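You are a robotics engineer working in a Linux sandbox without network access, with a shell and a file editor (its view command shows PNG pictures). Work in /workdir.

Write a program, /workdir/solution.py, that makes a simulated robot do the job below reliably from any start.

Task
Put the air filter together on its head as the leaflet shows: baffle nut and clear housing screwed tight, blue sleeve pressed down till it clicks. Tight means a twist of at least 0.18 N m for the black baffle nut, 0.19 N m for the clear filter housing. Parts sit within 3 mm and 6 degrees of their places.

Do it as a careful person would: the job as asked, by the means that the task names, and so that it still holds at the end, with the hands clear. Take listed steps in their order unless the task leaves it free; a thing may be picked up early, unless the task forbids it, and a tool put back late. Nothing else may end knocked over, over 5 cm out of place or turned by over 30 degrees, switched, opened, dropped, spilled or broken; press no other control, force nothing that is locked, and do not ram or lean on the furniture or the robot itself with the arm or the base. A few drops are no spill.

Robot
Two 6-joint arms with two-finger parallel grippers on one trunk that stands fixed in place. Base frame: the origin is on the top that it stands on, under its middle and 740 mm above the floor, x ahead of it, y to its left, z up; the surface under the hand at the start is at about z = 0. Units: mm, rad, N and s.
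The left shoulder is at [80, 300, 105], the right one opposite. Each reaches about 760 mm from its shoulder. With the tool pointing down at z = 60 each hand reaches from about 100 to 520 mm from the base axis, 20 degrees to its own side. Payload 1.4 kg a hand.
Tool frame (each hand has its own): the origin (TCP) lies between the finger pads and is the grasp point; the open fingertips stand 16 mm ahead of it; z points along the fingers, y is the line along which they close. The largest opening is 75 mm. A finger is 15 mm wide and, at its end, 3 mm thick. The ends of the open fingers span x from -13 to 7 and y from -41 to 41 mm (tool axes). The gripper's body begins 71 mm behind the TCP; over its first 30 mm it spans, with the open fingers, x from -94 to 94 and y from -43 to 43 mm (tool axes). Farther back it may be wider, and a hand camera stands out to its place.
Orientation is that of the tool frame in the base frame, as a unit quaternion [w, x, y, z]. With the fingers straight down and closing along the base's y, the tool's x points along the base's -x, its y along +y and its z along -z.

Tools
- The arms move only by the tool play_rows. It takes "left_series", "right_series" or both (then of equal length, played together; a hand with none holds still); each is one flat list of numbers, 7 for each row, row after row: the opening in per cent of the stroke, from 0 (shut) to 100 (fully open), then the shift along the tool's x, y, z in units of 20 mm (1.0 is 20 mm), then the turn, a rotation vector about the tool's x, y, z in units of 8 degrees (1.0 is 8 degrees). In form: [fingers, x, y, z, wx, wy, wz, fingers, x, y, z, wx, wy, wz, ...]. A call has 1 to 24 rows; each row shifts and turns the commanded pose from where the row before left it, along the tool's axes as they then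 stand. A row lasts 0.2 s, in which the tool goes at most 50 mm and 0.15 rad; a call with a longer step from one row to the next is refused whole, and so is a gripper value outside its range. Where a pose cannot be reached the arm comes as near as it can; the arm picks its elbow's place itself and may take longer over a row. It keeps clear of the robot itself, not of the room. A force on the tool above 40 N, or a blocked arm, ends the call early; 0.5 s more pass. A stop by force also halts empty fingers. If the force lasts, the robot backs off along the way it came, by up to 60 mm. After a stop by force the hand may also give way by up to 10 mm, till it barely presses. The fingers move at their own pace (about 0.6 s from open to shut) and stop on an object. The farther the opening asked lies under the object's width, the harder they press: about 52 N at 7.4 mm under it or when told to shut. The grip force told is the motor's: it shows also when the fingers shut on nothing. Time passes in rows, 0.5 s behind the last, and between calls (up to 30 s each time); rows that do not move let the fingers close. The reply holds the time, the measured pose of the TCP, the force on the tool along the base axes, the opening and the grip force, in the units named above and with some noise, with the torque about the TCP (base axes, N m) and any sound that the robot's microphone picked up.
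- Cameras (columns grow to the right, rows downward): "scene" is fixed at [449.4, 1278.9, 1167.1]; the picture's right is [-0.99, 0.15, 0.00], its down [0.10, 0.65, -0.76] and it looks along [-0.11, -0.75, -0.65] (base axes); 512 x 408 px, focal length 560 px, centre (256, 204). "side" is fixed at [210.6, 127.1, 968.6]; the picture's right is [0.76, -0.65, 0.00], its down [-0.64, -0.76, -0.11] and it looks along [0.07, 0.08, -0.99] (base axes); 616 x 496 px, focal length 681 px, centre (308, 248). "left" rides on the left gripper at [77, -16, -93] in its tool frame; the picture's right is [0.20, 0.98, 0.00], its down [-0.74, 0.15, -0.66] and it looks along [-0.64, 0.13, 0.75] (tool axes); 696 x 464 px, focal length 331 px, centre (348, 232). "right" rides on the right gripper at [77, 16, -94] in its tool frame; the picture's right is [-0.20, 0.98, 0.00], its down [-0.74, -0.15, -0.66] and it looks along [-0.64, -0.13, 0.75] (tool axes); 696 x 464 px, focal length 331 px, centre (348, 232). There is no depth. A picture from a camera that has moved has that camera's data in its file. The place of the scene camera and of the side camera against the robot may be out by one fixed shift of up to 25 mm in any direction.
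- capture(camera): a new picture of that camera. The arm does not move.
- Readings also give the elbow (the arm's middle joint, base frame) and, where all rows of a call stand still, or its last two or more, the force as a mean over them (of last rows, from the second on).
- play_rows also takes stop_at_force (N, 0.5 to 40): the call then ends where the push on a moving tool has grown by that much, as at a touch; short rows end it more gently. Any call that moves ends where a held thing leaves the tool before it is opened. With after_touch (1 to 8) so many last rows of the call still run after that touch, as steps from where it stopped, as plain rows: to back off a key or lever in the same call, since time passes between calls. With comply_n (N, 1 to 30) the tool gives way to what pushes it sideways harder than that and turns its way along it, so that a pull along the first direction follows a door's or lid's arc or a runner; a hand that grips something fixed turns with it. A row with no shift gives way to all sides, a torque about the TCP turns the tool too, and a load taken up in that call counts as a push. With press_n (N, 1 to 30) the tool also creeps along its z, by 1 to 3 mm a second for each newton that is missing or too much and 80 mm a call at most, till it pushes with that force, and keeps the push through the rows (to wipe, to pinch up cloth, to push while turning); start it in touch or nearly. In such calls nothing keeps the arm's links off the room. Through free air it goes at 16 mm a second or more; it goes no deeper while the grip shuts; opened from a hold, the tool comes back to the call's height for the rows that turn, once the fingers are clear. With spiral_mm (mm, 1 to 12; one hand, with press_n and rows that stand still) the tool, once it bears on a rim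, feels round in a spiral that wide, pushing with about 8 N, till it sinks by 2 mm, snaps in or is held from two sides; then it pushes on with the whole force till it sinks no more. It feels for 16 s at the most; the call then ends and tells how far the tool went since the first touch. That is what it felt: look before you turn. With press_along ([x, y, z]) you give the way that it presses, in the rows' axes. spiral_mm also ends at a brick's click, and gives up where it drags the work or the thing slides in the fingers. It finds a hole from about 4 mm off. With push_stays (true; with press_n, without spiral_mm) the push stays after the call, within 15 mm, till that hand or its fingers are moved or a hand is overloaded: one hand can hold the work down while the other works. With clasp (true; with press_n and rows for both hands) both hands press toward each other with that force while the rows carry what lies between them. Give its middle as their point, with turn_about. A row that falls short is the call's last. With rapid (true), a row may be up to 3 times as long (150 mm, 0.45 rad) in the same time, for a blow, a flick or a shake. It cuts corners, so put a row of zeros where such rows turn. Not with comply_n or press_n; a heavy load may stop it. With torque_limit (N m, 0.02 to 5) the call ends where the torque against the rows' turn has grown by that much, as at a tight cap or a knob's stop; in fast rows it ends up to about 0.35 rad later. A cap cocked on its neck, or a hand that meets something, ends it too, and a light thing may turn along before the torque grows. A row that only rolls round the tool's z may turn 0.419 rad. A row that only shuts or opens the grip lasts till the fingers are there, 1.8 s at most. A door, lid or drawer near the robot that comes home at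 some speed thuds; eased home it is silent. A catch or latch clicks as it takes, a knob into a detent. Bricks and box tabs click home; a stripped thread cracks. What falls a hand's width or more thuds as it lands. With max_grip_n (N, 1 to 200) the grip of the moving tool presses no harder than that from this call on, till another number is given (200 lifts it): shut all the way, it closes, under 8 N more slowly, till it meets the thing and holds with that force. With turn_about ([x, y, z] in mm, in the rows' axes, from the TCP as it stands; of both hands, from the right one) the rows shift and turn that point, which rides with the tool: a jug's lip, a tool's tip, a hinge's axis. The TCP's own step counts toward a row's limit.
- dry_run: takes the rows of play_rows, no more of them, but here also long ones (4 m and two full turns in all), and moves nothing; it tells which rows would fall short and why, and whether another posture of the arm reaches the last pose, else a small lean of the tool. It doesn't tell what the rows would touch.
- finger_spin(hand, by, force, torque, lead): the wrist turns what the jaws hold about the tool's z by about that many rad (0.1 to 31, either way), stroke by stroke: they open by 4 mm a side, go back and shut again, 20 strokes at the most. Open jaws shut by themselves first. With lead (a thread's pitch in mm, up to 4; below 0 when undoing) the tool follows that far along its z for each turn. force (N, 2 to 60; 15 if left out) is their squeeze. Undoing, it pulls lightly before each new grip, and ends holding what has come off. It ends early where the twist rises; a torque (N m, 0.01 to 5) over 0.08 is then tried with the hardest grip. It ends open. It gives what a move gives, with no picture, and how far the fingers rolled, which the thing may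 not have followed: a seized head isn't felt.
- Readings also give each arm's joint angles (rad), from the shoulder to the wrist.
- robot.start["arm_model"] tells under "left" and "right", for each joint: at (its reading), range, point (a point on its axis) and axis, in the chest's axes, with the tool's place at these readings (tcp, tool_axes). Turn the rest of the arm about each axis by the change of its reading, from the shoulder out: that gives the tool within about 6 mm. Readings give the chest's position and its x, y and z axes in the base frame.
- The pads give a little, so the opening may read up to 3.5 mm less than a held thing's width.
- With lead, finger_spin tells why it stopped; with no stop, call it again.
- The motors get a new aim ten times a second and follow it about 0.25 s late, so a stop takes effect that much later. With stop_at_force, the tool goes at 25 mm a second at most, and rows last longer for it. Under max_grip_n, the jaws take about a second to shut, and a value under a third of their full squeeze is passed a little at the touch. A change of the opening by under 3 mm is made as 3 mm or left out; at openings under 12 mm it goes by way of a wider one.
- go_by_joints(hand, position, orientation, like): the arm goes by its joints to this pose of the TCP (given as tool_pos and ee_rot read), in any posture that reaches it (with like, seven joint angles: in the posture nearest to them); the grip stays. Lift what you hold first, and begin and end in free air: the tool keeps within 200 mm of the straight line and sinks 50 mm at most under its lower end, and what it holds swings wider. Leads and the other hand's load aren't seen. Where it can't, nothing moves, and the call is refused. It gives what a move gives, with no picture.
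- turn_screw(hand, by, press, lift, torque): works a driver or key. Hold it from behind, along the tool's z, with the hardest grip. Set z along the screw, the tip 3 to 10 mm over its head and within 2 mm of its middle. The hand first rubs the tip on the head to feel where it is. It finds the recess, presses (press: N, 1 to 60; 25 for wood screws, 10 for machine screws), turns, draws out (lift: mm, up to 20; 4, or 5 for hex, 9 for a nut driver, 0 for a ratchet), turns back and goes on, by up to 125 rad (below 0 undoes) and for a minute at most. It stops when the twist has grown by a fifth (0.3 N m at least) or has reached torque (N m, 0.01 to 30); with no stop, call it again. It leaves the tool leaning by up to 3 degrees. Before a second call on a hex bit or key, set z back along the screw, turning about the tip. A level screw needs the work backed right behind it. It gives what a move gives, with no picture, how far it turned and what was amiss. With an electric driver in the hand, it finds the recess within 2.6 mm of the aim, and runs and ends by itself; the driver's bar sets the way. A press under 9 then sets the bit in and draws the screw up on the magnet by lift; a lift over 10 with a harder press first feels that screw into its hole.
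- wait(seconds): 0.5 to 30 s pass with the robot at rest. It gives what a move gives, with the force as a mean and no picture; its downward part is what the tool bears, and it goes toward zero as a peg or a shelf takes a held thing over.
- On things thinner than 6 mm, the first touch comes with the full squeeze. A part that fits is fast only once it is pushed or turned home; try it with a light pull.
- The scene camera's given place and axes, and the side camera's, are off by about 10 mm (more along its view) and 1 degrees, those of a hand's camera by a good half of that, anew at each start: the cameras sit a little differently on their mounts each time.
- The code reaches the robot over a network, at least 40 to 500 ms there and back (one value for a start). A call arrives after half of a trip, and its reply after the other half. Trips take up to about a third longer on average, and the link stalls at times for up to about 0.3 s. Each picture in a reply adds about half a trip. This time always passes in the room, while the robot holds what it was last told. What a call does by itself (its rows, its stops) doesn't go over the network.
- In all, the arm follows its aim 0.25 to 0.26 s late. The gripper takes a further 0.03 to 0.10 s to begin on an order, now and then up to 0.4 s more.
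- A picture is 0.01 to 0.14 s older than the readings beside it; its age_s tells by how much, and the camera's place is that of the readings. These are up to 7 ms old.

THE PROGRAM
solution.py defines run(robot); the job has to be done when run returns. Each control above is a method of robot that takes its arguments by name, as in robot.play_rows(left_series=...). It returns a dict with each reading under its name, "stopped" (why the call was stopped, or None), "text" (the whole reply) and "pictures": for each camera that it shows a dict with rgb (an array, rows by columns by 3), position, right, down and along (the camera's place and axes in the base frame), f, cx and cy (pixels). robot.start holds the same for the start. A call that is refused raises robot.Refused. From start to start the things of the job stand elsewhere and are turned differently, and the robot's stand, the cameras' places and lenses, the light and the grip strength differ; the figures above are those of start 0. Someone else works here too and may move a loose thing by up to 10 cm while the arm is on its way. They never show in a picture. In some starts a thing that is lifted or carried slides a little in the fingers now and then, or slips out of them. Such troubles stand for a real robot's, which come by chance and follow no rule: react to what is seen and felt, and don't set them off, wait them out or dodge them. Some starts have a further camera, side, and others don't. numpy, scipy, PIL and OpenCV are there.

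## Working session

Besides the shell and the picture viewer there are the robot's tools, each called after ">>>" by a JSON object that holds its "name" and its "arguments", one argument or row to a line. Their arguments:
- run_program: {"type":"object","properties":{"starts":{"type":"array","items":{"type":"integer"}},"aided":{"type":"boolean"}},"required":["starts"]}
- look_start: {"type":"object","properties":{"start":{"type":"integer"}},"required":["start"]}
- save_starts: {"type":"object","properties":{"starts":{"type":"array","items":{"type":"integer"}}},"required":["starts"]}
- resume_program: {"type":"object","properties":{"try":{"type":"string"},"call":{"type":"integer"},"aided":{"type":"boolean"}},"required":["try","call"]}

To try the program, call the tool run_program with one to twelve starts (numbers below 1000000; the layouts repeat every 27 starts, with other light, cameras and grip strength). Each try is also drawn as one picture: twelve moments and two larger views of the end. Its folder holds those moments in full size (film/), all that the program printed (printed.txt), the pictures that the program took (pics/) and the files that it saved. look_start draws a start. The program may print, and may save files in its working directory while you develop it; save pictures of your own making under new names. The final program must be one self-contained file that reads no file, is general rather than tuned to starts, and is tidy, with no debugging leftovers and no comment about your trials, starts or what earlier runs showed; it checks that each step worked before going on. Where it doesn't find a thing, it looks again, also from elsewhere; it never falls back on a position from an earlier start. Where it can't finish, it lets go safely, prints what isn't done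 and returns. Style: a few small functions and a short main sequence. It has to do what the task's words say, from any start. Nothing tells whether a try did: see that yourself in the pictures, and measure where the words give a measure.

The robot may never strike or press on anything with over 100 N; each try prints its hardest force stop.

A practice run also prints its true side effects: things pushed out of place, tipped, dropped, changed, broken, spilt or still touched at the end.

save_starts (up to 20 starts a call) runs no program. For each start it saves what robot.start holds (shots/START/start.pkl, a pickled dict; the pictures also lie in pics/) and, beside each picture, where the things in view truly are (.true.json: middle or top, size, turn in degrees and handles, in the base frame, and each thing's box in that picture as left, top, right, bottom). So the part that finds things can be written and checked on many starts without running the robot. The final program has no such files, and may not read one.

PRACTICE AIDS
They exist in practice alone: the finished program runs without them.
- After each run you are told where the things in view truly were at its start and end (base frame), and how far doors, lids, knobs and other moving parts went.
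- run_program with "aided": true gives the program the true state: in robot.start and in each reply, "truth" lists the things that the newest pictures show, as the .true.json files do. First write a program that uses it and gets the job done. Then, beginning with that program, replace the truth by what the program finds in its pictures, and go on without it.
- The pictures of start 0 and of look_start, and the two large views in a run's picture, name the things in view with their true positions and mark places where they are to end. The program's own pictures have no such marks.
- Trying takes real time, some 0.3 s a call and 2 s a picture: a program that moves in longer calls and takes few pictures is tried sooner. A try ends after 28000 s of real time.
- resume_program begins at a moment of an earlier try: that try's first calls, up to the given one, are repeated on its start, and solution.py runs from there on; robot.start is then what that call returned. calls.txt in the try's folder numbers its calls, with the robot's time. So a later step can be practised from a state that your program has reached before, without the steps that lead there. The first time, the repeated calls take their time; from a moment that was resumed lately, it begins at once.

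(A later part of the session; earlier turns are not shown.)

```bash
cd /workdir; cat src/a_geom.py src/b_vision.py src/c_things.py
```

```text
"""Assemble the air filter: swirl ring, element, baffle nut, housing, guard sleeve.

Lengths are in mm, angles in rad, poses are 4 x 4 matrices. A part's frame has its origin in the middle of the face
that goes down on the head and z along its axis. The fixture's frame stands on the table under the stud.
"""
import copy
import functools
import itertools
from collections import namedtuple

import cv2
import numpy as np
from scipy.spatial.transform import Rotation

DEG = np.pi / 180
X, Y, Z = np.eye(3)


# ---------------------------------------------------------------- geometry

def unit(v):
    return v / np.maximum(np.linalg.norm(v, axis=-1, keepdims=True), 1e-9)


def pose(shift=(0, 0, 0), turn=(0, 0, 0)):
    """The pose with this origin and rotation vector; both may be stacks."""
    shift, turn = np.broadcast_arrays(np.asarray(shift, float), np.asarray(turn, float))
    T = np.zeros(shift.shape[:-1] + (4, 4))
    T[..., :3, :3] = Rotation.from_rotvec(turn.reshape(-1, 3).copy()).as_matrix().reshape(T[..., :3, :3].shape)
    T[..., :3, 3], T[..., 3, 3] = shift, 1
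    return T


def frame(origin, z, x):
    """The pose with this origin and z axis, and its x axis as near to x as can be."""
    z = unit(np.asarray(z, float))
    y = unit(np.cross(z, x))
    T = np.eye(4)
    T[:3] = np.column_stack([np.cross(y, z), y, z, origin])
    return T


def inv(T):
    return np.linalg.inv(T)


def place(T, points):
    return np.asarray(points, float) @ np.swapaxes(T[..., :3, :3], -1, -2) + (T[..., None, :3, 3] if T.ndim > 2 else T[:3, 3])


def turn_of(T):
    return Rotation.from_matrix(T[..., :3, :3]).as_rotvec()


def twist(T):
    return np.concatenate([T[..., :3, 3], turn_of(T)], -1)


def twisted(x):
    return pose(x[..., :3], x[..., 3:])


def spread(shift, turn):
    """The covariance of a pose that may be off by so much."""
    return np.diag(np.r_[np.ones(3) * shift, np.ones(3) * turn] ** 2)


def raised(T, height):
    return pose(np.multiply.outer(height, Z)) @ T


def angle(a, b):
    return float(np.arccos(np.clip(unit(a) @ unit(b), -1, 1)))


def grid(*axes):
    return np.array(list(itertools.product(*axes)), float)


def backed(T, distance):
    return T @ pose(-np.multiply.outer(distance, Z))


# ---------------------------------------------------------------- fitting outlines to pictures
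# An outline is an array (n, 3, 3): for each sample its point, its tangent and a vector that points out of the body.

def segment(a, b, out, step=3.0):
    a, b = np.asarray(a, float), np.asarray(b, float)
    n = max(1, round(np.linalg.norm(b - a) / step))
    points = a + (b - a) * ((np.arange(n) + 0.5) / n)[:, None]
    return np.stack(np.broadcast_arrays(points, unit(b - a), np.asarray(out, float)), 1)


def circle(radius, z, step=2.0, centre=(0, 0)):
    a = np.linspace(0, 2 * np.pi, max(8, round(2 * np.pi * radius / step)), endpoint=False)
    out = np.stack([np.cos(a), np.sin(a), 0 * a], 1)
    return np.stack([out * radius + [*centre, z], np.cross(Z, out), out], 1)


def rectangle(low, high, z, step):
    corners = [(low[0], low[1], z), (high[0], low[1], z), (high[0], high[1], z), (low[0], high[1], z)]
    return np.concatenate([segment(corners[i - 1], corners[i], out, step) for i, out in enumerate((-X, -Y, X, Y))])


def flanks(profile, eye, step=2.0):
    """The silhouette that the eye sees of a body of revolution round z, given as (radius, z) from the bottom up."""
    lines, slopes = [np.zeros((0, 3, 3))], [(r1 - r0) / (z1 - z0) for (r0, z0), (r1, z1) in itertools.pairwise(profile)]
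    for (r0, z0), (r1, z1), slope in zip(profile, profile[1:], slopes):
        cosine = (r0 + slope * (eye[2] - z0)) / max(np.hypot(*eye[:2]), 1e-6)
        for a in np.arctan2(eye[1], eye[0]) + np.array([1, -1]) * np.arccos(cosine) if abs(cosine) < 1 else ():
            out = np.array([np.cos(a), np.sin(a), 0])
            lines.append(segment(r0 * out + z0 * Z, r1 * out + z1 * Z, out - slope * Z, step))
    for corner, pair in zip(profile[1:], itertools.pairwise(slopes)):
        rim = circle(*corner, step)
        below, above = (((eye - rim[:, 0]) * (rim[:, 2] - slope * Z)).sum(1) > 0 for slope in pair)
        lines.append(rim[below != above])
    return np.concatenate(lines)


def hidden(points, eye, boxes=(), cylinders=()):
    """Which points lie behind a box (low corner, high corner) or a cylinder round z (radius, low, high)."""
    ray = eye - points
    ray[np.abs(ray) < 1e-6] = 1e-6
    blocked = np.zeros(len(points), bool)
    least = 0.8 / np.linalg.norm(ray, axis=1)
    for low, high in boxes:
        a, b = (np.add(low, 0.2) - points) / ray, (np.subtract(high, 0.2) - points) / ray
        blocked |= np.minimum(np.maximum(a, b).min(1), 1) > np.maximum(np.minimum(a, b).max(1), least)
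    for radius, low, high in cylinders:
        a, b = (low + 0.2 - points[:, 2]) / ray[:, 2], (high - 0.2 - points[:, 2]) / ray[:, 2]
        flat = (ray[:, :2] ** 2).sum(1)
        middle = -(points[:, :2] * ray[:, :2]).sum(1) / flat
        half = np.sqrt(np.maximum(middle ** 2 - ((points[:, :2] ** 2).sum(1) - (radius - 0.2) ** 2) / flat, 0))
        leave = np.minimum(np.minimum(np.maximum(a, b), middle + half), 1)
        blocked |= leave > np.maximum(np.maximum(np.minimum(a, b), middle - half), least)
    return blocked


WOOD = np.float32([4.6, 0.26, -0.36])
Fit = namedtuple('Fit', 'pose doubt share samples')


class View:
    """A picture, the pose of its camera, and masks of the pixels that are free of the hand or show known things.

    A pixel's tint is its log brightness, its log of red over green and its log of blue over green.
    """

    def __init__(self, picture, camera=None):
        self.rgb = np.ascontiguousarray(picture['rgb'][..., :3], np.float32)
        self.smooth = cv2.GaussianBlur(self.rgb, (0, 0), 0.8)
        self.f, self.centre = picture['f'], np.array([picture['cx'], picture['cy']]) - 0.5
        self.camera = frame(picture['position'], picture['along'], picture['right']) if camera is None else camera
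        self.free = np.ones(self.rgb.shape[:2], np.uint8)
        self.known, self.fields = False, {}

    def project(self, T, points):
        local = place(inv(self.camera) @ T, points)
        return local[..., :2] / np.maximum(local[..., 2:], 1) * self.f + self.centre

    def rays(self, pixels):
        flat = (np.asarray(pixels, float) - self.centre) / self.f
        return unit(np.concatenate([flat, np.ones_like(flat[..., :1])], -1)) @ self.camera[:3, :3].T

    def on_level(self, pixels, height):
        """Where the pixels' rays meet a level plane; far away for rays that never do."""
        rays = self.rays(pixels)
        return self.camera[:3, 3] + rays * (height - self.camera[2, 3]) / np.minimum(rays[..., 2:], -1e-3)

    def eye(self, T):
        return place(inv(T), self.camera[:3, 3])

    def sample(self, image, pixels):
        flat = pixels.reshape(-1, 2).astype(np.float32)
        padded = np.resize(flat, (-(-len(flat) // 256), 256, 2))
        values = cv2.remap(image, padded, None, cv2.INTER_LINEAR if image.dtype == np.float32 else cv2.INTER_NEAREST)
        return values.reshape((-1,) + image.shape[2:])[:len(flat)].reshape(pixels.shape[:-1] + image.shape[2:])

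    def patch(self, T, points, margin=0):
        """A mask of the hull of the points, widened by so many pixels."""
        mask, points = np.zeros_like(self.free), points[place(inv(self.camera) @ T, points)[:, 2] > 5]
        if len(points):
            hull = cv2.convexHull(np.clip(self.project(T, points), -4000, 4000).round().astype(np.int32))
            cv2.polylines(cv2.fillConvexPoly(mask, hull, 1), [hull], True, 1, 2 * margin + 1)
        return mask > 0

    def cover(self, T, points, margin=3):
        self.free[self.patch(T, points, margin)] = 0

    def trace(self, T, outline):
        """The outline's pixels, and their unit normals, pointing out of the body."""
        at, along, out = (self.project(T, outline[:, 0] + 0.1 * v) for v in (0, outline[:, 1], outline[:, 2]))
        normal = unit((along - at)[..., ::-1] * [1, -1])
        return at, normal * np.where((normal * (out - at)).sum(-1, keepdims=True) < 0, -1, 1)

    def field(self, blur):
        """The direction of the edges at each pixel, as the doubled angle's cosine and sine times their clarity."""
        if blur not in self.fields:
            level = np.log(self.smooth + 25)
            gx, gy = (cv2.Sobel(level, cv2.CV_32F, *d, scale=1 / 8) for d in ((1, 0), (0, 1)))
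            xx, xy, yy = (gx * gx).sum(2), (gx * gy).sum(2), (gy * gy).sum(2)
            both = np.dstack([xx - yy, 2 * xy]) / (xx + yy + 0.035 ** 2)[..., None]
            self.fields[blur] = cv2.GaussianBlur(both, (0, 0), blur) if blur else both
        return self.fields[blur]

    def agreement(self, T, outline, blur=0):
        """How well edges run along the outline, from 0 (chance) to 1, for one pose or a stack of them."""
        at, n = self.trace(T, outline)
        field, seen = self.sample(self.field(blur), at), self.sample(self.free, at)
        along = field[..., 0] * (n[..., 0] ** 2 - n[..., 1] ** 2) + field[..., 1] * 2 * n[..., 0] * n[..., 1]
        return (along * seen).sum(-1) / np.maximum(seen.sum(-1), 0.35 * len(outline))

    def nearest_edges(self, at, normal, reach, polarity=None):
        """For each pixel: the offset along its normal to the likeliest edge, and a weight for it."""
        steps = np.arange(-reach - 1.5, reach + 1.6, 0.5)
        line = at[:, None] + steps[:, None] * normal[:, None]
        side = normal[:, None, ::-1] * [1, -1]
        profile = sum(self.sample(self.smooth, line + k * side) for k in (-1, 0, 1)) / 3
        slope = (profile[:, 2:] - profile[:, :-2]) / (profile.mean((1, 2), keepdims=True) + 25)
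        strength = np.linalg.norm(slope, axis=2) if polarity is None else np.maximum(slope @ polarity, 0)
        before, peak, after = strength[:, :-2], strength[:, 1:-1], strength[:, 2:]
        offsets = steps[2:-2]
        merit = (peak >= before) * (peak >= after) * np.sqrt(peak) * np.exp(-0.7 * (offsets / reach) ** 2)
        pick = np.arange(len(at)), merit.argmax(1)
        fine = 0.25 * (after - before)[pick] / np.maximum((2 * peak - before - after)[pick], 1e-6)
        clear = self.sample(self.free, line).min(1) * (merit[pick] > 0)
        return offsets[pick[1]] + np.clip(fine, -0.5, 0.5), clear * peak[pick] ** 2 / (peak[pick] ** 2 + 0.05 ** 2)

    def fit(self, T, outline_of, prior, doubt, reaches=(6, 4, 3, 2, 2), polarity=None):
        """Draw the pose T onto the picture's edges; outline_of(eye) gives the outline.

        doubt is the covariance of the prior pose, as shift and turn in its own axes. Returns the pose, its
        covariance, the share of the visible outline that lies on edges and the number of its samples.
        """
        x, stiff = twist(inv(prior) @ T), inv(doubt)
        nudges = np.vstack([np.zeros(6), np.diag([1e-2] * 3 + [1e-4] * 3)])
        for reach in reaches:
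            poses = prior @ twisted(x + nudges)
            outline = outline_of(self.eye(poses[0]))
            at, normal = self.trace(poses[0], outline)
            miss, weight = self.nearest_edges(at, normal, reach, polarity)
            slopes = ((self.project(poses[1:], outline[:, 0]) - at) * normal).sum(-1).T / nudges.sum(0)
            step = np.zeros(6)
            for scale in (reach, reach / 2, reach / 4, reach / 4):
                w = weight / (1 + ((miss - slopes @ step) / scale) ** 2) ** 2 / (0.5 + reach / 4) ** 2
                firmness = slopes.T * w @ slopes + stiff
                step = np.linalg.solve(firmness, slopes.T * w @ miss - stiff @ x)
            x += step
        seen = max(self.sample(self.free, at).sum(), 0.35 * len(outline), 1)
        return Fit(prior @ twisted(x), inv(firmness), (weight * (np.abs(miss - slopes @ step) < 0.9)).sum() / seen, seen)

    def contrast(self):
        """Each pixel's tint less that of the table's wood nearby."""
        level = np.log(self.smooth + 8)
        tint = np.dstack([level.mean(2), level[..., 0] - level[..., 1], level[..., 2] - level[..., 1]])
        brown = (np.abs(tint[..., 1:] - WOOD[1:]) < (0.14, 0.18)).all(2)
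        tint -= np.median(tint[brown], 0) if brown.any() else WOOD
        wood = (np.abs(tint) < (0.7, 0.09, 0.14)).all(2).astype(np.float32)[..., None]
        shade = cv2.blur(cv2.blur(np.dstack([tint * wood, wood]), (35, 35)), (35, 35))
        return tint - shade[..., :3] / (shade[..., 3:] + 0.05)

    def likeness(self, colour):
        """How near each pixel comes to a colour, given as a contrast and its spread."""
        near = np.exp(-0.5 * (((self.contrast - colour[0]) / colour[1]) ** 2).sum(2))
        like_wood = np.exp(-0.5 * ((self.contrast[..., 1:] / np.float32([0.06, 0.09])) ** 2).sum(2))
        return np.where(self.known, 0, near * (1 - like_wood) * self.free)


# ---------------------------------------------------------------- the things of the job

WORKPLACE = np.array([330., 100, 0])


class Part:
    """A body of revolution. solids are cylinders (radius, low, high); sides are its profiles and rims its round
    edges, both as (radius, z). heights tells where on its axis it is gripped, and how high its lower face stands
    when it is clear of the stack, about to touch its guide, caught by that guide, and seated."""

    def __init__(self, name, heights, colour, solids, sides, rims, rests):
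        self.name, self.colour = name, np.float32(colour)
        self.hold, self.entry, self.touch, self.caught, self.seat = heights
        self.boxes, self.solids, self.sides, self.rims = [], solids, sides, rims
        self.last_seen = WORKPLACE
        self.radius, self.height = solids[0][0], solids[-1][2]
        self.hull = np.concatenate([circle(r, z, r / 2.5)[:, 0] for r, *ends in solids for z in ends])
        ways = {'upright': np.eye(4), 'lying': frame((-self.height / 2, 0, self.radius), X, -Z),
                'flipped': frame(self.height * Z, -Z, X)}
        self.rests = [ways[rest] for rest in rests.split()]

    def outline(self, eye):
        step = self.radius / 9
        lines = np.concatenate([circle(r, z, step) for r, z in self.rims] + [flanks(p, eye, step) for p in self.sides])
        return lines[~hidden(lines[:, 0], eye, cylinders=self.solids)]

    def balls(self, T):
        """Small balls that fill the part's shape at this pose."""
        rims = [circle(r - 4, z, 12)[:, 0] for r, low, high in self.solids if r > 4 for z in np.linspace(low + 4, high - 4, 2 + high // 30)]
        return balls(place(T, np.concatenate(rims)), 4)


RING = Part('swirl ring', (3, 124, 109, 98, 66), [(0.82, -0.24, 0.3), (0.35, 0.09, 0.13)], [(16.5, 0, 10)],
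            [], [(12.15, 10), (6.3, 10)], 'upright')
ELEMENT = Part('filter element', (20, 124, 109, 98, 76), [(0.35, 0.03, -0.34), (0.55, 0.12, 0.2)], [(13, 0, 32)],
               [[(13, 0), (13, 32)]], [(13, 0.3), (13, 31.7), (6.3, 31.8), (6.3, 0.2)], 'upright lying')
NUT = Part('baffle nut', (2.5, 125, 116.5, 116, 108), [(-0.28, -0.23, 0.3), (0.4, 0.08, 0.1)], [(15.7, 0, 9), (14, 9, 12)],
           [[(15.7, 0), (15.7, 9)]], [(15.7, 0), (15.7, 9), (14, 12), (3.2, 12)], 'upright')
HOUSING = Part('filter housing', (55, 131, 64, 82, 56), [(0.6, -0.31, 0.32), (0.6, 0.09, 0.11)],
               [(23.4, 0, 77), (12, 77, 86), (5.5, 86, 93), (3.1, 93, 100)],
               [[(23.4, 0), (23.4, 77), (19.5, 81.5), (13, 86), (6, 88)], [(6.3, 88), (6.3, 93.4)], [(3.1, 93.4), (3.1, 100)]],
               [(23.5, 0), (20.3, 0), (23.5, 8.8), (3.1, 100)], 'lying upright')
SLEEVE = Part('guard sleeve', (50, 166, 137, 66, 56), [(-0.15, -0.5, 0.7), (0.9, 0.2, 0.22)], [(27.3, 0, 62)],
              [[(27.3, 0), (27.3, 62)]], [(27.3, 0), (27.3, 62), (23.9, 62), (23.9, 0)], 'upright lying')
PARTS = RING, ELEMENT, NUT, HOUSING, SLEEVE
STUD_TOP, COLLAR, TIGHT = 114, 8.8, 0.3


class Fixture:
    """The filter head in its plywood cradle, with the parts that are mounted on it so far."""
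    name, radius, rests = 'filter head', 55, [np.eye(4)]
    colour = np.float32([(0.72, -0.2, 0.08), (0.35, 0.07, 0.13)])
    boxes = [((-70, -50, 0), (70, 50, 18)), ((-27, -27, 0), (27, 27, 56)), ((-32, 28, 0), (32, 46, 40.5)),
             ((-32, -46, 0), (32, -28, 40.5)), ((-52, -8, 28), (52, 8, 44))]
    hull = np.concatenate([grid(*zip(*box)) for box in boxes])
    edges = np.concatenate(
        [rectangle((-70, -50), (70, 50), 18, 4), rectangle((-26.8, -26.8), (26.8, 26.8), 56, 3), circle(19.4, 66.2, 3),
         rectangle((-32, 28), (32, 46), 40.5, 5), rectangle((-32, -46), (32, -28), 40.5, 5)]
        + [circle(3.5, 18, 2.5, centre) for centre in grid((-58, 58), (-38, 38))])

    def __init__(self):
        self.mounted = ()

    @property
    def solids(self):
        own = [(19.5, 56, 66), (5.85, 66, 107), (3, 107, STUD_TOP)]
        return own + [(r, low + part.seat, high + part.seat) for part in self.mounted for r, low, high in part.solids]

    def stack(self):
        return np.concatenate([circle(r, z, 10)[:, 0] for r, *ends in self.solids for z in ends])

    def outline(self, eye):
        lines = np.concatenate([self.edges, flanks([(5.85, 66), (5.85, 104)], eye, 2)])
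        return lines[~hidden(lines[:, 0], eye, self.boxes, self.solids)]


FIXTURE = Fixture()


def on_head(part, is_there):
    FIXTURE.mounted = PARTS[:PARTS.index(part) + bool(is_there)]


# ---------------------------------------------------------------- the gripper as its own camera sees it

# For the left hand, in tool axes with y from the finger's pad; the right hand is its mirror image.
MOUNT = frame((77.5, -16.2, -93.25), (-0.643, 0.133, 0.754), (0.2025, 0.979, 0))
FINGER_EDGES = {
    -1: np.array([(-51.7, 2.4, -36.5), (-17.3, 0, 1.7), (-4.3, 0, 15.8), (6.8, 0, 15.8), (6.1, 2.9, 15.8),
                  (6.6, 7.5, -11.5), (6.6, 25.1, -53.4), (6.4, 25.3, -58.9)]),
    1: np.array([(-50.0, 2.2, -34.3), (-16.9, 0, 2.2), (-4.5, 0, 15.8), (6.8, 0, 15.8), (6.5, 2.7, 15.1),
                 (6.6, 7.3, -11.1), (6.5, 22.9, -47.9), (5.8, 23.7, -62.6)])}
CARRIAGE = grid((-90, 8), (-64, 64), (-100, -60))


def finger_corners(opening, mirror):
    return [(edge + opening / 2 * Y) * [1, side * mirror, 1] for side, edge in FINGER_EDGES.items()]


def finger_outline(opening, mirror):
    lines = []
    for corners in finger_corners(opening, mirror):
        outward = np.sign(corners[-1, 1]) * Y
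        outs = (-X - outward, Z - X - outward, Z - outward, X + Z, X + Z + outward, X + Z + outward, X + outward)
        lines += [segment(a, b, out) for a, b, out in zip(corners, corners[1:], outs)]
    return np.concatenate(lines)


def nominal_mount(mirror):
    return np.diag([1, mirror, 1, 1]) @ MOUNT @ np.diag([mirror, 1, 1, 1])


def fit_mount(picture, opening, mirror):
    """The hand camera's pose in the tool frame, from where it sees the fingers, and the fit's quality."""
    view, outline = View(picture, nominal_mount(mirror)), finger_outline(opening, mirror)
    shifts = pose(grid(*[np.arange(-18, 19, 3)] * 3))
    at, normal = view.trace(shifts, outline)
    level = np.log(view.smooth.mean(2) + 10)
    seen = view.sample(view.free, at + 5 * normal) * view.sample(view.free, at - 5 * normal)
    contrast = np.clip(view.sample(level, at + 5 * normal) - view.sample(level, at - 5 * normal), -0.5, 0.5)
    best = shifts[np.argmax((contrast * seen).sum(1) / np.maximum(seen.sum(1), 60))]
    fit = view.fit(best, lambda eye: outline, np.eye(4), spread(8, 0.5 * DEG), (10, 8, 6, 4, 3, 2, 2), unit(np.ones(3)))
    return inv(fit.pose) @ view.camera, fit.share


def hand_view(picture, tool, mount, opening, mirror):
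    """The view of a hand camera, with the fingers and their carriage masked."""
    view = View(picture, tool @ mount)
    for corners in finger_corners(opening, mirror):
        root = corners[-1] * [1, 1, 0] - 62 * Z
        view.cover(tool, np.vstack([corners[:6], corners[5] * [1, 1, 0] - 20 * Z]))
        view.cover(tool, np.vstack([corners[[0, 5, 6, 7]], root, corners[0] - [25, 0, 25]]))
    view.cover(tool, CARRIAGE)
    return view
```

```bash
cd /workdir; cat src/d_find.py src/e_kin.py src/f_route.py src/g_belief.py
```

```text
# ---------------------------------------------------------------- finding things on the table

Sighting = namedtuple('Sighting', 'score pose rest view')


def on_table(spots):
    """Poses from rows of x, y and turn about the vertical."""
    spots = np.asarray(spots, float)
    return pose(spots * [1, 1, 0], spots[..., 2:] * Z)


def is_round(thing, rest):
    return thing is not FIXTURE and rest[2, 2] != 0


def colour_peaks(view, likeness, thing, height, middle, reach):
    """The places within reach of the middle that show a patch of the thing's colour and size."""
    steps = np.arange(-reach - 3 * thing.radius, reach + 3 * thing.radius, 3)
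    places = grid(middle[0] + steps, middle[1] + steps, [height])
    chart = view.sample(likeness, view.project(np.eye(4), places)).reshape(len(steps), -1)
    size = thing.radius / 3
    chart = cv2.GaussianBlur(chart, (0, 0), 0.7 * size) - cv2.GaussianBlur(chart, (0, 0), 1.6 * size)
    peaks = np.flatnonzero((chart == cv2.dilate(chart, np.ones((2 * round(size) + 1,) * 2))) & (chart > 0.015))
    peaks = peaks[np.linalg.norm(places[peaks, :2] - middle[:2], axis=1) < reach]
    return places[peaks[np.argsort(-chart.flat[peaks])][:4]]


def colour_match(view, likeness, thing, T):
    """How well the thing's colour fills its outline at this pose, and stops there."""
    at, normal = view.trace(T, thing.outline(view.eye(T)))
    seen, wall = view.sample(view.free, at) > 0, 5 * view.f / np.linalg.norm(view.eye(T))
    around = view.patch(T, thing.hull, 8) & ~view.patch(T, thing.hull, 3) & (view.free > 0)
    if seen.mean() < 0.5 or not around.any():
        return 0
    inner = np.maximum(*(view.sample(likeness, (at - depth * normal)[seen]) for depth in (1.5, wall if thing is HOUSING else 1.5)))
    return np.percentile(inner, 70) * (1 - likeness[around].mean()) ** 2


def belied(view, T):
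    """Whether the housing's brass drain would be in view at this pose, at a place that is not yellow at all."""
    drain = np.outer(np.arange(89, 98, 2), Z) + 3 * unit(view.eye(T) * [1, 1, 0])
    at = view.project(T, drain[~hidden(drain, view.eye(T), cylinders=HOUSING.solids[:2])])
    blue = view.sample(view.contrast, at)[view.sample(view.free, at) > 0, 2] if len(at) else ()
    return len(blue) > 2 and min(blue) > 0.1


def best_fit(view, thing, rest, spot, turns):
    """The best fit of a thing that rests near the spot, turned about the vertical by about one of the turns."""
    step = max(thing.radius, 18) / 7
    across = np.arange(-5, 6) * step
    along = np.arange(-11, 12) * step if thing is HOUSING and not is_round(thing, rest) else across
    poses = on_table(grid(spot[:1], spot[1:2], turns))[:, None] @ on_table(grid(along, across, [0])) @ rest
    blur = int(np.clip(0.5 * step * view.f / np.linalg.norm(spot - view.camera[:3, 3]), 1, 4))
    merit = np.ravel([view.agreement(P, thing.outline(view.eye(P[len(P) // 2]))[::3], blur) for P in poses])
    poses, fits = poses.reshape(-1, 4, 4), []
    for _ in range(min(len(turns), 3)):
        T = poses[merit.argmax()]
        merit[np.linalg.norm(place(poses, thing.hull[:1])[:, 0] - place(T, thing.hull[0]), axis=1) < 2.5 * step] = -1
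        fits.append(view.fit(T, thing.outline, T, spread(12, 4 * DEG), (4 * blur, 3 * blur, 2 * blur, 3, 2, 2)))
    if thing is HOUSING:
        ways = [np.eye(4)] + [frame(77 * Z, -Z, X)] * (len(turns) > 3)
        others = [backed(fit.pose @ way, shift) for fit in fits for way in ways for shift in (-COLLAR, 0, COLLAR)]
        fits += [view.fit(T, thing.outline, T, spread(6, 4 * DEG), (5, 3, 2, 2)) for T in others]
        fits = [fit._replace(share=fit.share / 2) if belied(view, fit.pose) else fit for fit in fits]
    return max(fits, key=lambda fit: (fit.share - 0.3) * fit.samples)


def find(view, thing, rest, middle=WORKPLACE, reach=520):
    """The best sighting of a thing that rests on the table in the given way."""
    likeness, best = view.likeness(thing.colour), Sighting(0, None, rest, view)
    turns = np.arange(0, 1 if is_round(thing, rest) else 360 if thing is HOUSING else 180, 7.5) * DEG
    for peak in colour_peaks(view, likeness, thing, place(rest, thing.hull)[:, 2].mean(), middle, reach):
        fit = best_fit(view, thing, rest, peak, turns)
        score = fit.share * np.sqrt(colour_match(view, likeness, thing, fit.pose))
        if score > best.score:
            best = Sighting(score, fit.pose, rest, view)
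    return best


def confirm(view, part, T):
    """A sighting of the part by its outline alone, close to where it is thought to rest."""
    rest = min(part.rests, key=lambda rest: abs(rest[2, 2] - T[2, 2]))
    spot = T @ inv(rest)
    turns = np.arctan2(spot[1, 0], spot[0, 0]) + np.array([0] if is_round(part, rest) else [-0.1, 0, 0.1])
    fit = best_fit(view, part, rest, spot[:3, 3], turns)
    return Sighting(fit.share, fit.pose, rest, view)


LEAFLET_COLOUR = np.float32([(0.78, -0.21, 0.26), (0.35, 0.08, 0.09)])
LEAFLET_FACE = frame((0, -96.5, 0), (0, -265, 134), X)
LEAFLET_EDGES = rectangle((-210, 0), (210, 297), 0, 25)


def find_leaflet(views):
    """The pose on the table at which the leaflet's pale face best fits all the views, and how well."""
    views = [(view, view.likeness(LEAFLET_COLOUR)) for view in views]
    spots = grid(np.arange(150, 800, 35), np.arange(-450, 600, 35), np.arange(0, 360, 10) * DEG)
    for gap, step in ((28, 12), (12, 4), (5, 0)):
        faces, merit = on_table(spots) @ LEAFLET_FACE, np.zeros(len(spots))
        edges = LEAFLET_EDGES[::2 if gap > 20 else 1]
        for view, likeness in views:
            inner, outer = (view.project(faces, edges[:, 0] + way * gap * edges[:, 2]) for way in (-1, 1))
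            contrast = (view.sample(likeness, inner) - view.sample(likeness, outer) - 0.1)
            seen = view.sample(view.free, inner) * view.sample(view.free, outer)
            merit += (contrast * seen).mean(1) * (place(inv(faces), view.camera[None, :3, 3])[:, 0, 2] > 0)
        best = spots[np.argsort(-merit)[:4]]
        spots = (best[:, None] + grid(*[range(-2, 3)] * 3) * [step, step, step / 4 * DEG]).reshape(-1, 3)
    return on_table(best[0]), merit.max()


# ---------------------------------------------------------------- kinematics and collision model
# A posture is the six joint angles of either arm; all functions take stacks of them.

BASES = {'left': np.array([60., 300, 105]), 'right': np.array([60., -300, 105])}
LIMITS = np.array([(-2.58, -1.535, 0.035, -1.535, 0.035, -2.059), (2.58, 2.059, 3.054, 1.535, 3.106, 2.059)])
SHOULDER, UPPER_ARM, FOREARM, WRIST, KINK, TOOL = 20, 264, 252.3, 74, 0.2402, np.array([44, 0, 166.2])
DOWN = np.diag([-1., 1, -1, 1])


def hinge(shift, axis, turn):
    """Poses shifted so far and turned about the coordinate axis 0, 1 or 2."""
    T = np.tile(pose(shift), np.shape(turn) + (1, 1))
    i, j = (axis + 1) % 3, (axis + 2) % 3
    T[..., i, i] = T[..., j, j] = np.cos(turn)
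    T[..., j, i], T[..., i, j] = np.sin(turn), -np.sin(turn)
    return T


def links(hand, q):
    """The poses of the upper arm, the forearm, the wrist, the hand before its roll and the tool."""
    q = np.moveaxis(q, -1, 0)
    upper = hinge(BASES[hand], 2, -q[0]) @ hinge(SHOULDER * X, 1, q[1])
    fore = upper @ hinge(UPPER_ARM * Z, 1, q[2] - KINK)
    wrist = fore @ hinge(FOREARM * Z, 1, q[3] + KINK)
    neck = wrist @ hinge(WRIST * Z, 0, np.pi / 2 - q[4])
    return upper, fore, wrist, neck, neck @ hinge(0 * Z, 2, -q[5]) @ pose(TOOL)


def tool_at(hand, q):
    return links(hand, q)[-1]


def posture_for(hand, T):
    """The posture for a tool pose; out of reach, the elbow is stretched beyond its limit."""
    w = T[..., :3, 3] - T[..., :3, :3] @ TOOL - BASES[hand]
    swing = -np.arctan2(w[..., 1], w[..., 0])
    M = hinge(0 * Z, 2, swing) @ T
    pitch = np.arctan2(M[..., 0, 2], M[..., 2, 2]) % (2 * np.pi)
    out, up = np.hypot(w[..., 0], w[..., 1]) - SHOULDER - WRIST * np.sin(pitch), w[..., 2] - WRIST * np.cos(pitch)
    far = np.hypot(out, up)
    lift = np.arctan2(out, up) - np.arccos(np.clip((UPPER_ARM ** 2 + far ** 2 - FOREARM ** 2) / (2 * UPPER_ARM * far), -1, 1))
    bend = np.arccos(np.clip((far ** 2 - UPPER_ARM ** 2 - FOREARM ** 2) / (2 * UPPER_ARM * FOREARM), -1, 1)) + KINK
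    return np.stack([swing, lift, bend, pitch - lift - bend, np.arccos(np.clip(-M[..., 1, 2], -1, 1)),
                     -np.arctan2(M[..., 1, 0], M[..., 1, 1])], -1)


def slack(q):
    """How far the posture is from a joint's limit or a stretched elbow."""
    return np.minimum(np.minimum(q - LIMITS[0], LIMITS[1] - q).min(-1), (q[..., 2] - KINK - 0.15) / 3)


def balls(points, radius):
    return np.column_stack([points, np.full(len(points), radius)])


FINGER_BALLS = np.array([(-3, 1.5, 14, 2), (5, 1.5, 14, 2), (-14, 2, 2, 2), (4, 3, 0, 3), (-8, 4, -12, 4), (-26, 4, -12, 3),
                         (2, 7, -22, 5), (-38, 6, -26, 4), (-18, 8, -30, 7), (-1, 11, -38, 8), (-50, 9, -42, 7),
                         (-25, 13, -50, 11), (-4, 14, -55, 11), (-50, 14, -58, 11), (-74, 12, -60, 10)])
HAND_BALLS = np.vstack([balls(grid((-79, -55, -31, -7), (-29, 0, 29), [-86]), 17), balls(grid([-44], [0], (-120, -155)), 34),
                        [(10, -8, -125, 14), (35, -12, -120, 12), (60, -15, -114, 12), (88, -18, -106, 22)]])
LINK_BALLS = [balls(grid([0], [0], np.linspace(90, UPPER_ARM, 5)), 40), balls(grid([0], [0], np.linspace(0, FOREARM, 7)), 36),
              balls(grid([0], [0], [0, WRIST / 2]), 40), balls([(0, 0, 0), (-58, 0, 0)], 38)]


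def tool_balls(hand, opening):
    fingers = FINGER_BALLS + [0, opening / 2, 0, 0]
    return np.vstack([fingers, fingers * [1, -1, 1, 1], HAND_BALLS * [1, np.sign(BASES[hand][1]), 1, 1]])


def gap(points, body):
    """The signed distance of points from a body's boxes and its cylinders round z."""
    radial, gaps = np.hypot(points[..., 0], points[..., 1]), []
    sides = [[np.abs(points[..., k] - (low[k] + high[k]) / 2) - (high[k] - low[k]) / 2 for k in range(3)] for low, high in body.boxes]
    sides += [[radial - r, np.abs(points[..., 2] - (low + high) / 2) - (high - low) / 2] for r, low, high in body.solids]
    for side in sides:
        gaps.append(np.sqrt(sum(np.maximum(s, 0) ** 2 for s in side)) + np.minimum(np.maximum.reduce(side), 0))
    return np.minimum.reduce(gaps)


Body = namedtuple('Body', 'boxes solids')
LEAFLET = Body((((-214, -4, -10), (214, 301, 4)),), ())
MAST = [(Body([], [(52, 0, 50), (42, 50, 105)]), np.eye(4)), (Body([], [(25, 0, 800)]), frame(90 * Z, (-1, 0, 3), X))]
ARM_FOOT, ARM_LINK = Body([], [(50, -105, 45)]), Body([], [(38, 0, UPPER_ARM)])
ARM_HAND = Body((((-96, -64, -100), (10, 64, 16)), ((-140, -45, -270), (-5, 45, -100)), ((-5, -36, -135), (105, 36, -88))), ())


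def clearance(hand, q, carried, bodies):
    """The least room between the arm, with these balls on its tool, and the bodies or its own upper arm."""
    frames, sets = links(hand, q), LINK_BALLS + [carried]
    points = np.concatenate([place(T, s[:, :3]) for T, s in zip(frames, sets)], -2)
    radii = np.concatenate(sets)[:, 3]
    own = np.minimum(gap(place(inv(frames[0]) @ frames[-1], carried[:, :3]), ARM_LINK),
                     gap(points[..., -len(carried):, :] - BASES[hand], ARM_FOOT)) - carried[:, 3]
    return np.minimum.reduce([(gap(place(inv(T), points), body) - radii).min(-1) for body, T in bodies] + [own.min(-1)])


# ---------------------------------------------------------------- routes

HIGH = np.array([0, -0.05, 1.29, 1.48, np.pi / 2, 0])
ABOVE_PARTS = (Body([((-2000, -2000, -500), (2000, 2000, 45))], []), np.eye(4))
TABLE = (Body([((-2000, -2000, -500), (2000, 2000, 0))], []), np.eye(4))
RANDOM = np.random.default_rng(0)
SHARES = np.linspace(0.1, 1, 10)


def through(corners, steps):
    """Postures along straight legs in joint space; corners is (..., number of corners, 6)."""
    share = np.linspace(0, 1, steps + 1)[1:, None]
    legs = corners[..., :-1, None, :] * (1 - share) + corners[..., 1:, None, :] * share
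    return legs.reshape(corners.shape[:-2] + (-1, 6))


def route(hand, start, goal, carried, bodies, room=30):
    """The corners of a short way that keeps this much room, or near its ends as much as they leave; and its shortfall."""
    ends = np.array([start, goal])
    places = tool_at(hand, ends)[:, :3, 3]

    def shortfall(corners, steps):
        q = through(corners, steps)
        away = np.linalg.norm(tool_at(hand, q)[..., None, :3, 3] - places, axis=-1)
        misses = []
        for group in (bodies, [ABOVE_PARTS]):
            need = np.minimum((clearance(hand, ends, carried, group) - 3 + 0.2 * away).min(-1), room)
            misses.append((need - clearance(hand, q, carried, group)).max(-1))
        return np.maximum(np.maximum(*misses), 0)

    best = ends, shortfall(ends, 40)
    for wide in np.linspace(0.15, 1.3, 10):
        if best[1] == 0:
            break
        along = np.sort(RANDOM.uniform(-0.2, 1.2, (24, 2, 1)).clip(0, 1), 1)
        vias = start + along * (goal - start)
        vias[..., 1:4] += (HIGH - vias)[..., 1:4] * RANDOM.uniform(0.3, 1, (24, 2, 1)) * min(wide, 1)
        vias = np.clip(vias + RANDOM.normal(0, 0.25 * wide, vias.shape), *(LIMITS + [[0.1], [-0.1]]))
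        vias[..., 2] = np.maximum(vias[..., 2], KINK + 0.4)
        ways = np.concatenate([np.tile(start, (24, 1, 1)), vias, np.tile(goal, (24, 1, 1))], 1)
        way = ways[np.argmin(20 * shortfall(ways, 10) + np.abs(np.diff(ways, axis=1)).sum((1, 2)))]
        best = min(best, (way, shortfall(way, 25)), key=lambda found: found[1])
    return best


# ---------------------------------------------------------------- what an arm believes

OFFSET, SAG, PLAY, MOUNTING, HEAD, TARGET, HELD = (slice(*ends) for ends in itertools.pairwise((0, 6, 10, 16, 22, 25, 28, 34)))
PLAY_DOUBT = np.diag(np.array([0.1, 0.15, 0.2, 0.35, 0.3, 0.2]) * DEG) ** 2


class Belief:
    """A Kalman filter for the errors of an arm's joints and camera mount and for the poses of what it works on:
    the fixture, the part to be picked (target) and the part in the fingers (held)."""

    def __init__(self, hand):
        self.hand, self.x, self.P = hand, np.zeros(HELD.stop), np.zeros((HELD.stop,) * 2)
        self.mount, self.rest, self.grasp = nominal_mount(np.sign(BASES[hand][1])), np.eye(4), np.eye(4)
        self.reset(OFFSET, np.array([0, -0.5, 1.3, -0.5, 0, 0]) * DEG, np.diag(np.array([0.05, 0.6, 1, 2, 2, 2]) * DEG) ** 2)
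        self.reset(SAG, np.array([1.5, 0, 10, 8]) * DEG, np.diag(np.array([1, 1, 5, 5]) * DEG) ** 2)
        self.reset(PLAY, 0, PLAY_DOUBT)
        self.reset(MOUNTING, 0, spread(0.8, 0.25 * DEG))

    def reset(self, slot, value, doubt):
        self.P[slot], self.P[:, slot] = 0, 0
        self.x[slot], self.P[slot, slot] = value, doubt

    def put(self, slot, T, turn=0.2):
        """Begin anew with a thing that rests on the table at about this pose."""
        self.reset(slot, [*T[:2, 3], np.arctan2(T[1, 0], T[0, 0])], np.diag([40, 40, turn]) ** 2)

    def moved(self, change):
        """The joints' play is forgotten as they turn."""
        keep = np.exp(-np.abs(change).max() / 0.15)
        self.x[PLAY] *= keep
        self.P[PLAY] *= keep
        self.P[:, PLAY] *= keep
        self.P[PLAY, PLAY] += (1 - keep ** 2) * PLAY_DOUBT

    def error(self, x, q):
        """True posture less read posture; each joint sags by the lever, in metres, of the hand's weight."""
        upper, fore, wrist, neck, tool = links(self.hand, q)
        weight = tool[..., :3, :] @ (-30, 0, -120, 1)
        levers = [np.cross(way * T[..., :3, k], T[..., :3, 3] - weight)[..., 2] / 1000
                  for T, k, way in ((upper, 1, 1), (fore, 1, 1), (wrist, 1, 1), (neck, 0, -1))]
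        return x[..., OFFSET] + x[..., PLAY] + (x[..., SAG] * np.stack(levers, -1)) @ np.eye(6)[1:5]

    def tool(self, x, q):
        return tool_at(self.hand, q + self.error(x, q))

    def camera(self, x, q):
        return self.tool(x, q) @ self.mount @ twisted(x[..., MOUNTING])

    def thing(self, slot, x, q):
        if slot == HELD:
            return self.tool(x, q) @ self.grasp @ twisted(x[..., HELD])
        return on_table(x[..., slot]) @ (self.rest if slot == TARGET else np.eye(4))

    def measure(self, view, thing, slot, guess=None, least=0.4):
        """Fit the thing to a hand camera's view. If the fit is good enough, learn from it and tell its share."""
        xs = self.x + 1e-5 * np.eye(len(self.x) + 1, len(self.x), -1)
        seen = inv(self.camera(xs, view.read)) @ self.thing(slot, xs, view.read)
        H = twist(inv(seen[0]) @ seen[1:]).T / 1e-5
        doubt = H @ self.P @ H.T + spread(0.25, 0.15 * DEG)
        prior = view.camera @ seen[0]
        if guess is None:
            tries = prior @ twisted(RANDOM.multivariate_normal(np.zeros(6), 2 * doubt, 800))
            guesses = [prior, tries[np.argmax(view.agreement(tries, thing.outline(view.eye(prior))[::2], 1))]]
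        else:
            guesses = [guess]
        fit = max((view.fit(T, thing.outline, prior, doubt, (4, 3, 2, 2)) for T in guesses), key=lambda f: f.share)
        change = twist(inv(prior) @ fit.pose)
        note('  measure', thing.name, 'share %.2f' % fit.share, change / [1, 1, 1, DEG, DEG, DEG], 'chi %.0f' % (change @ inv(doubt) @ change))  #DEV
        sketch(view, thing, prior, fit)  #DEV
        if fit.share < least:
            return 0
        gain = self.P @ H.T @ inv(doubt)
        self.x += gain @ change
        self.P -= gain @ (doubt - fit.doubt) @ gain.T
        self.P = (self.P + self.P.T) / 2
        return fit.share
```

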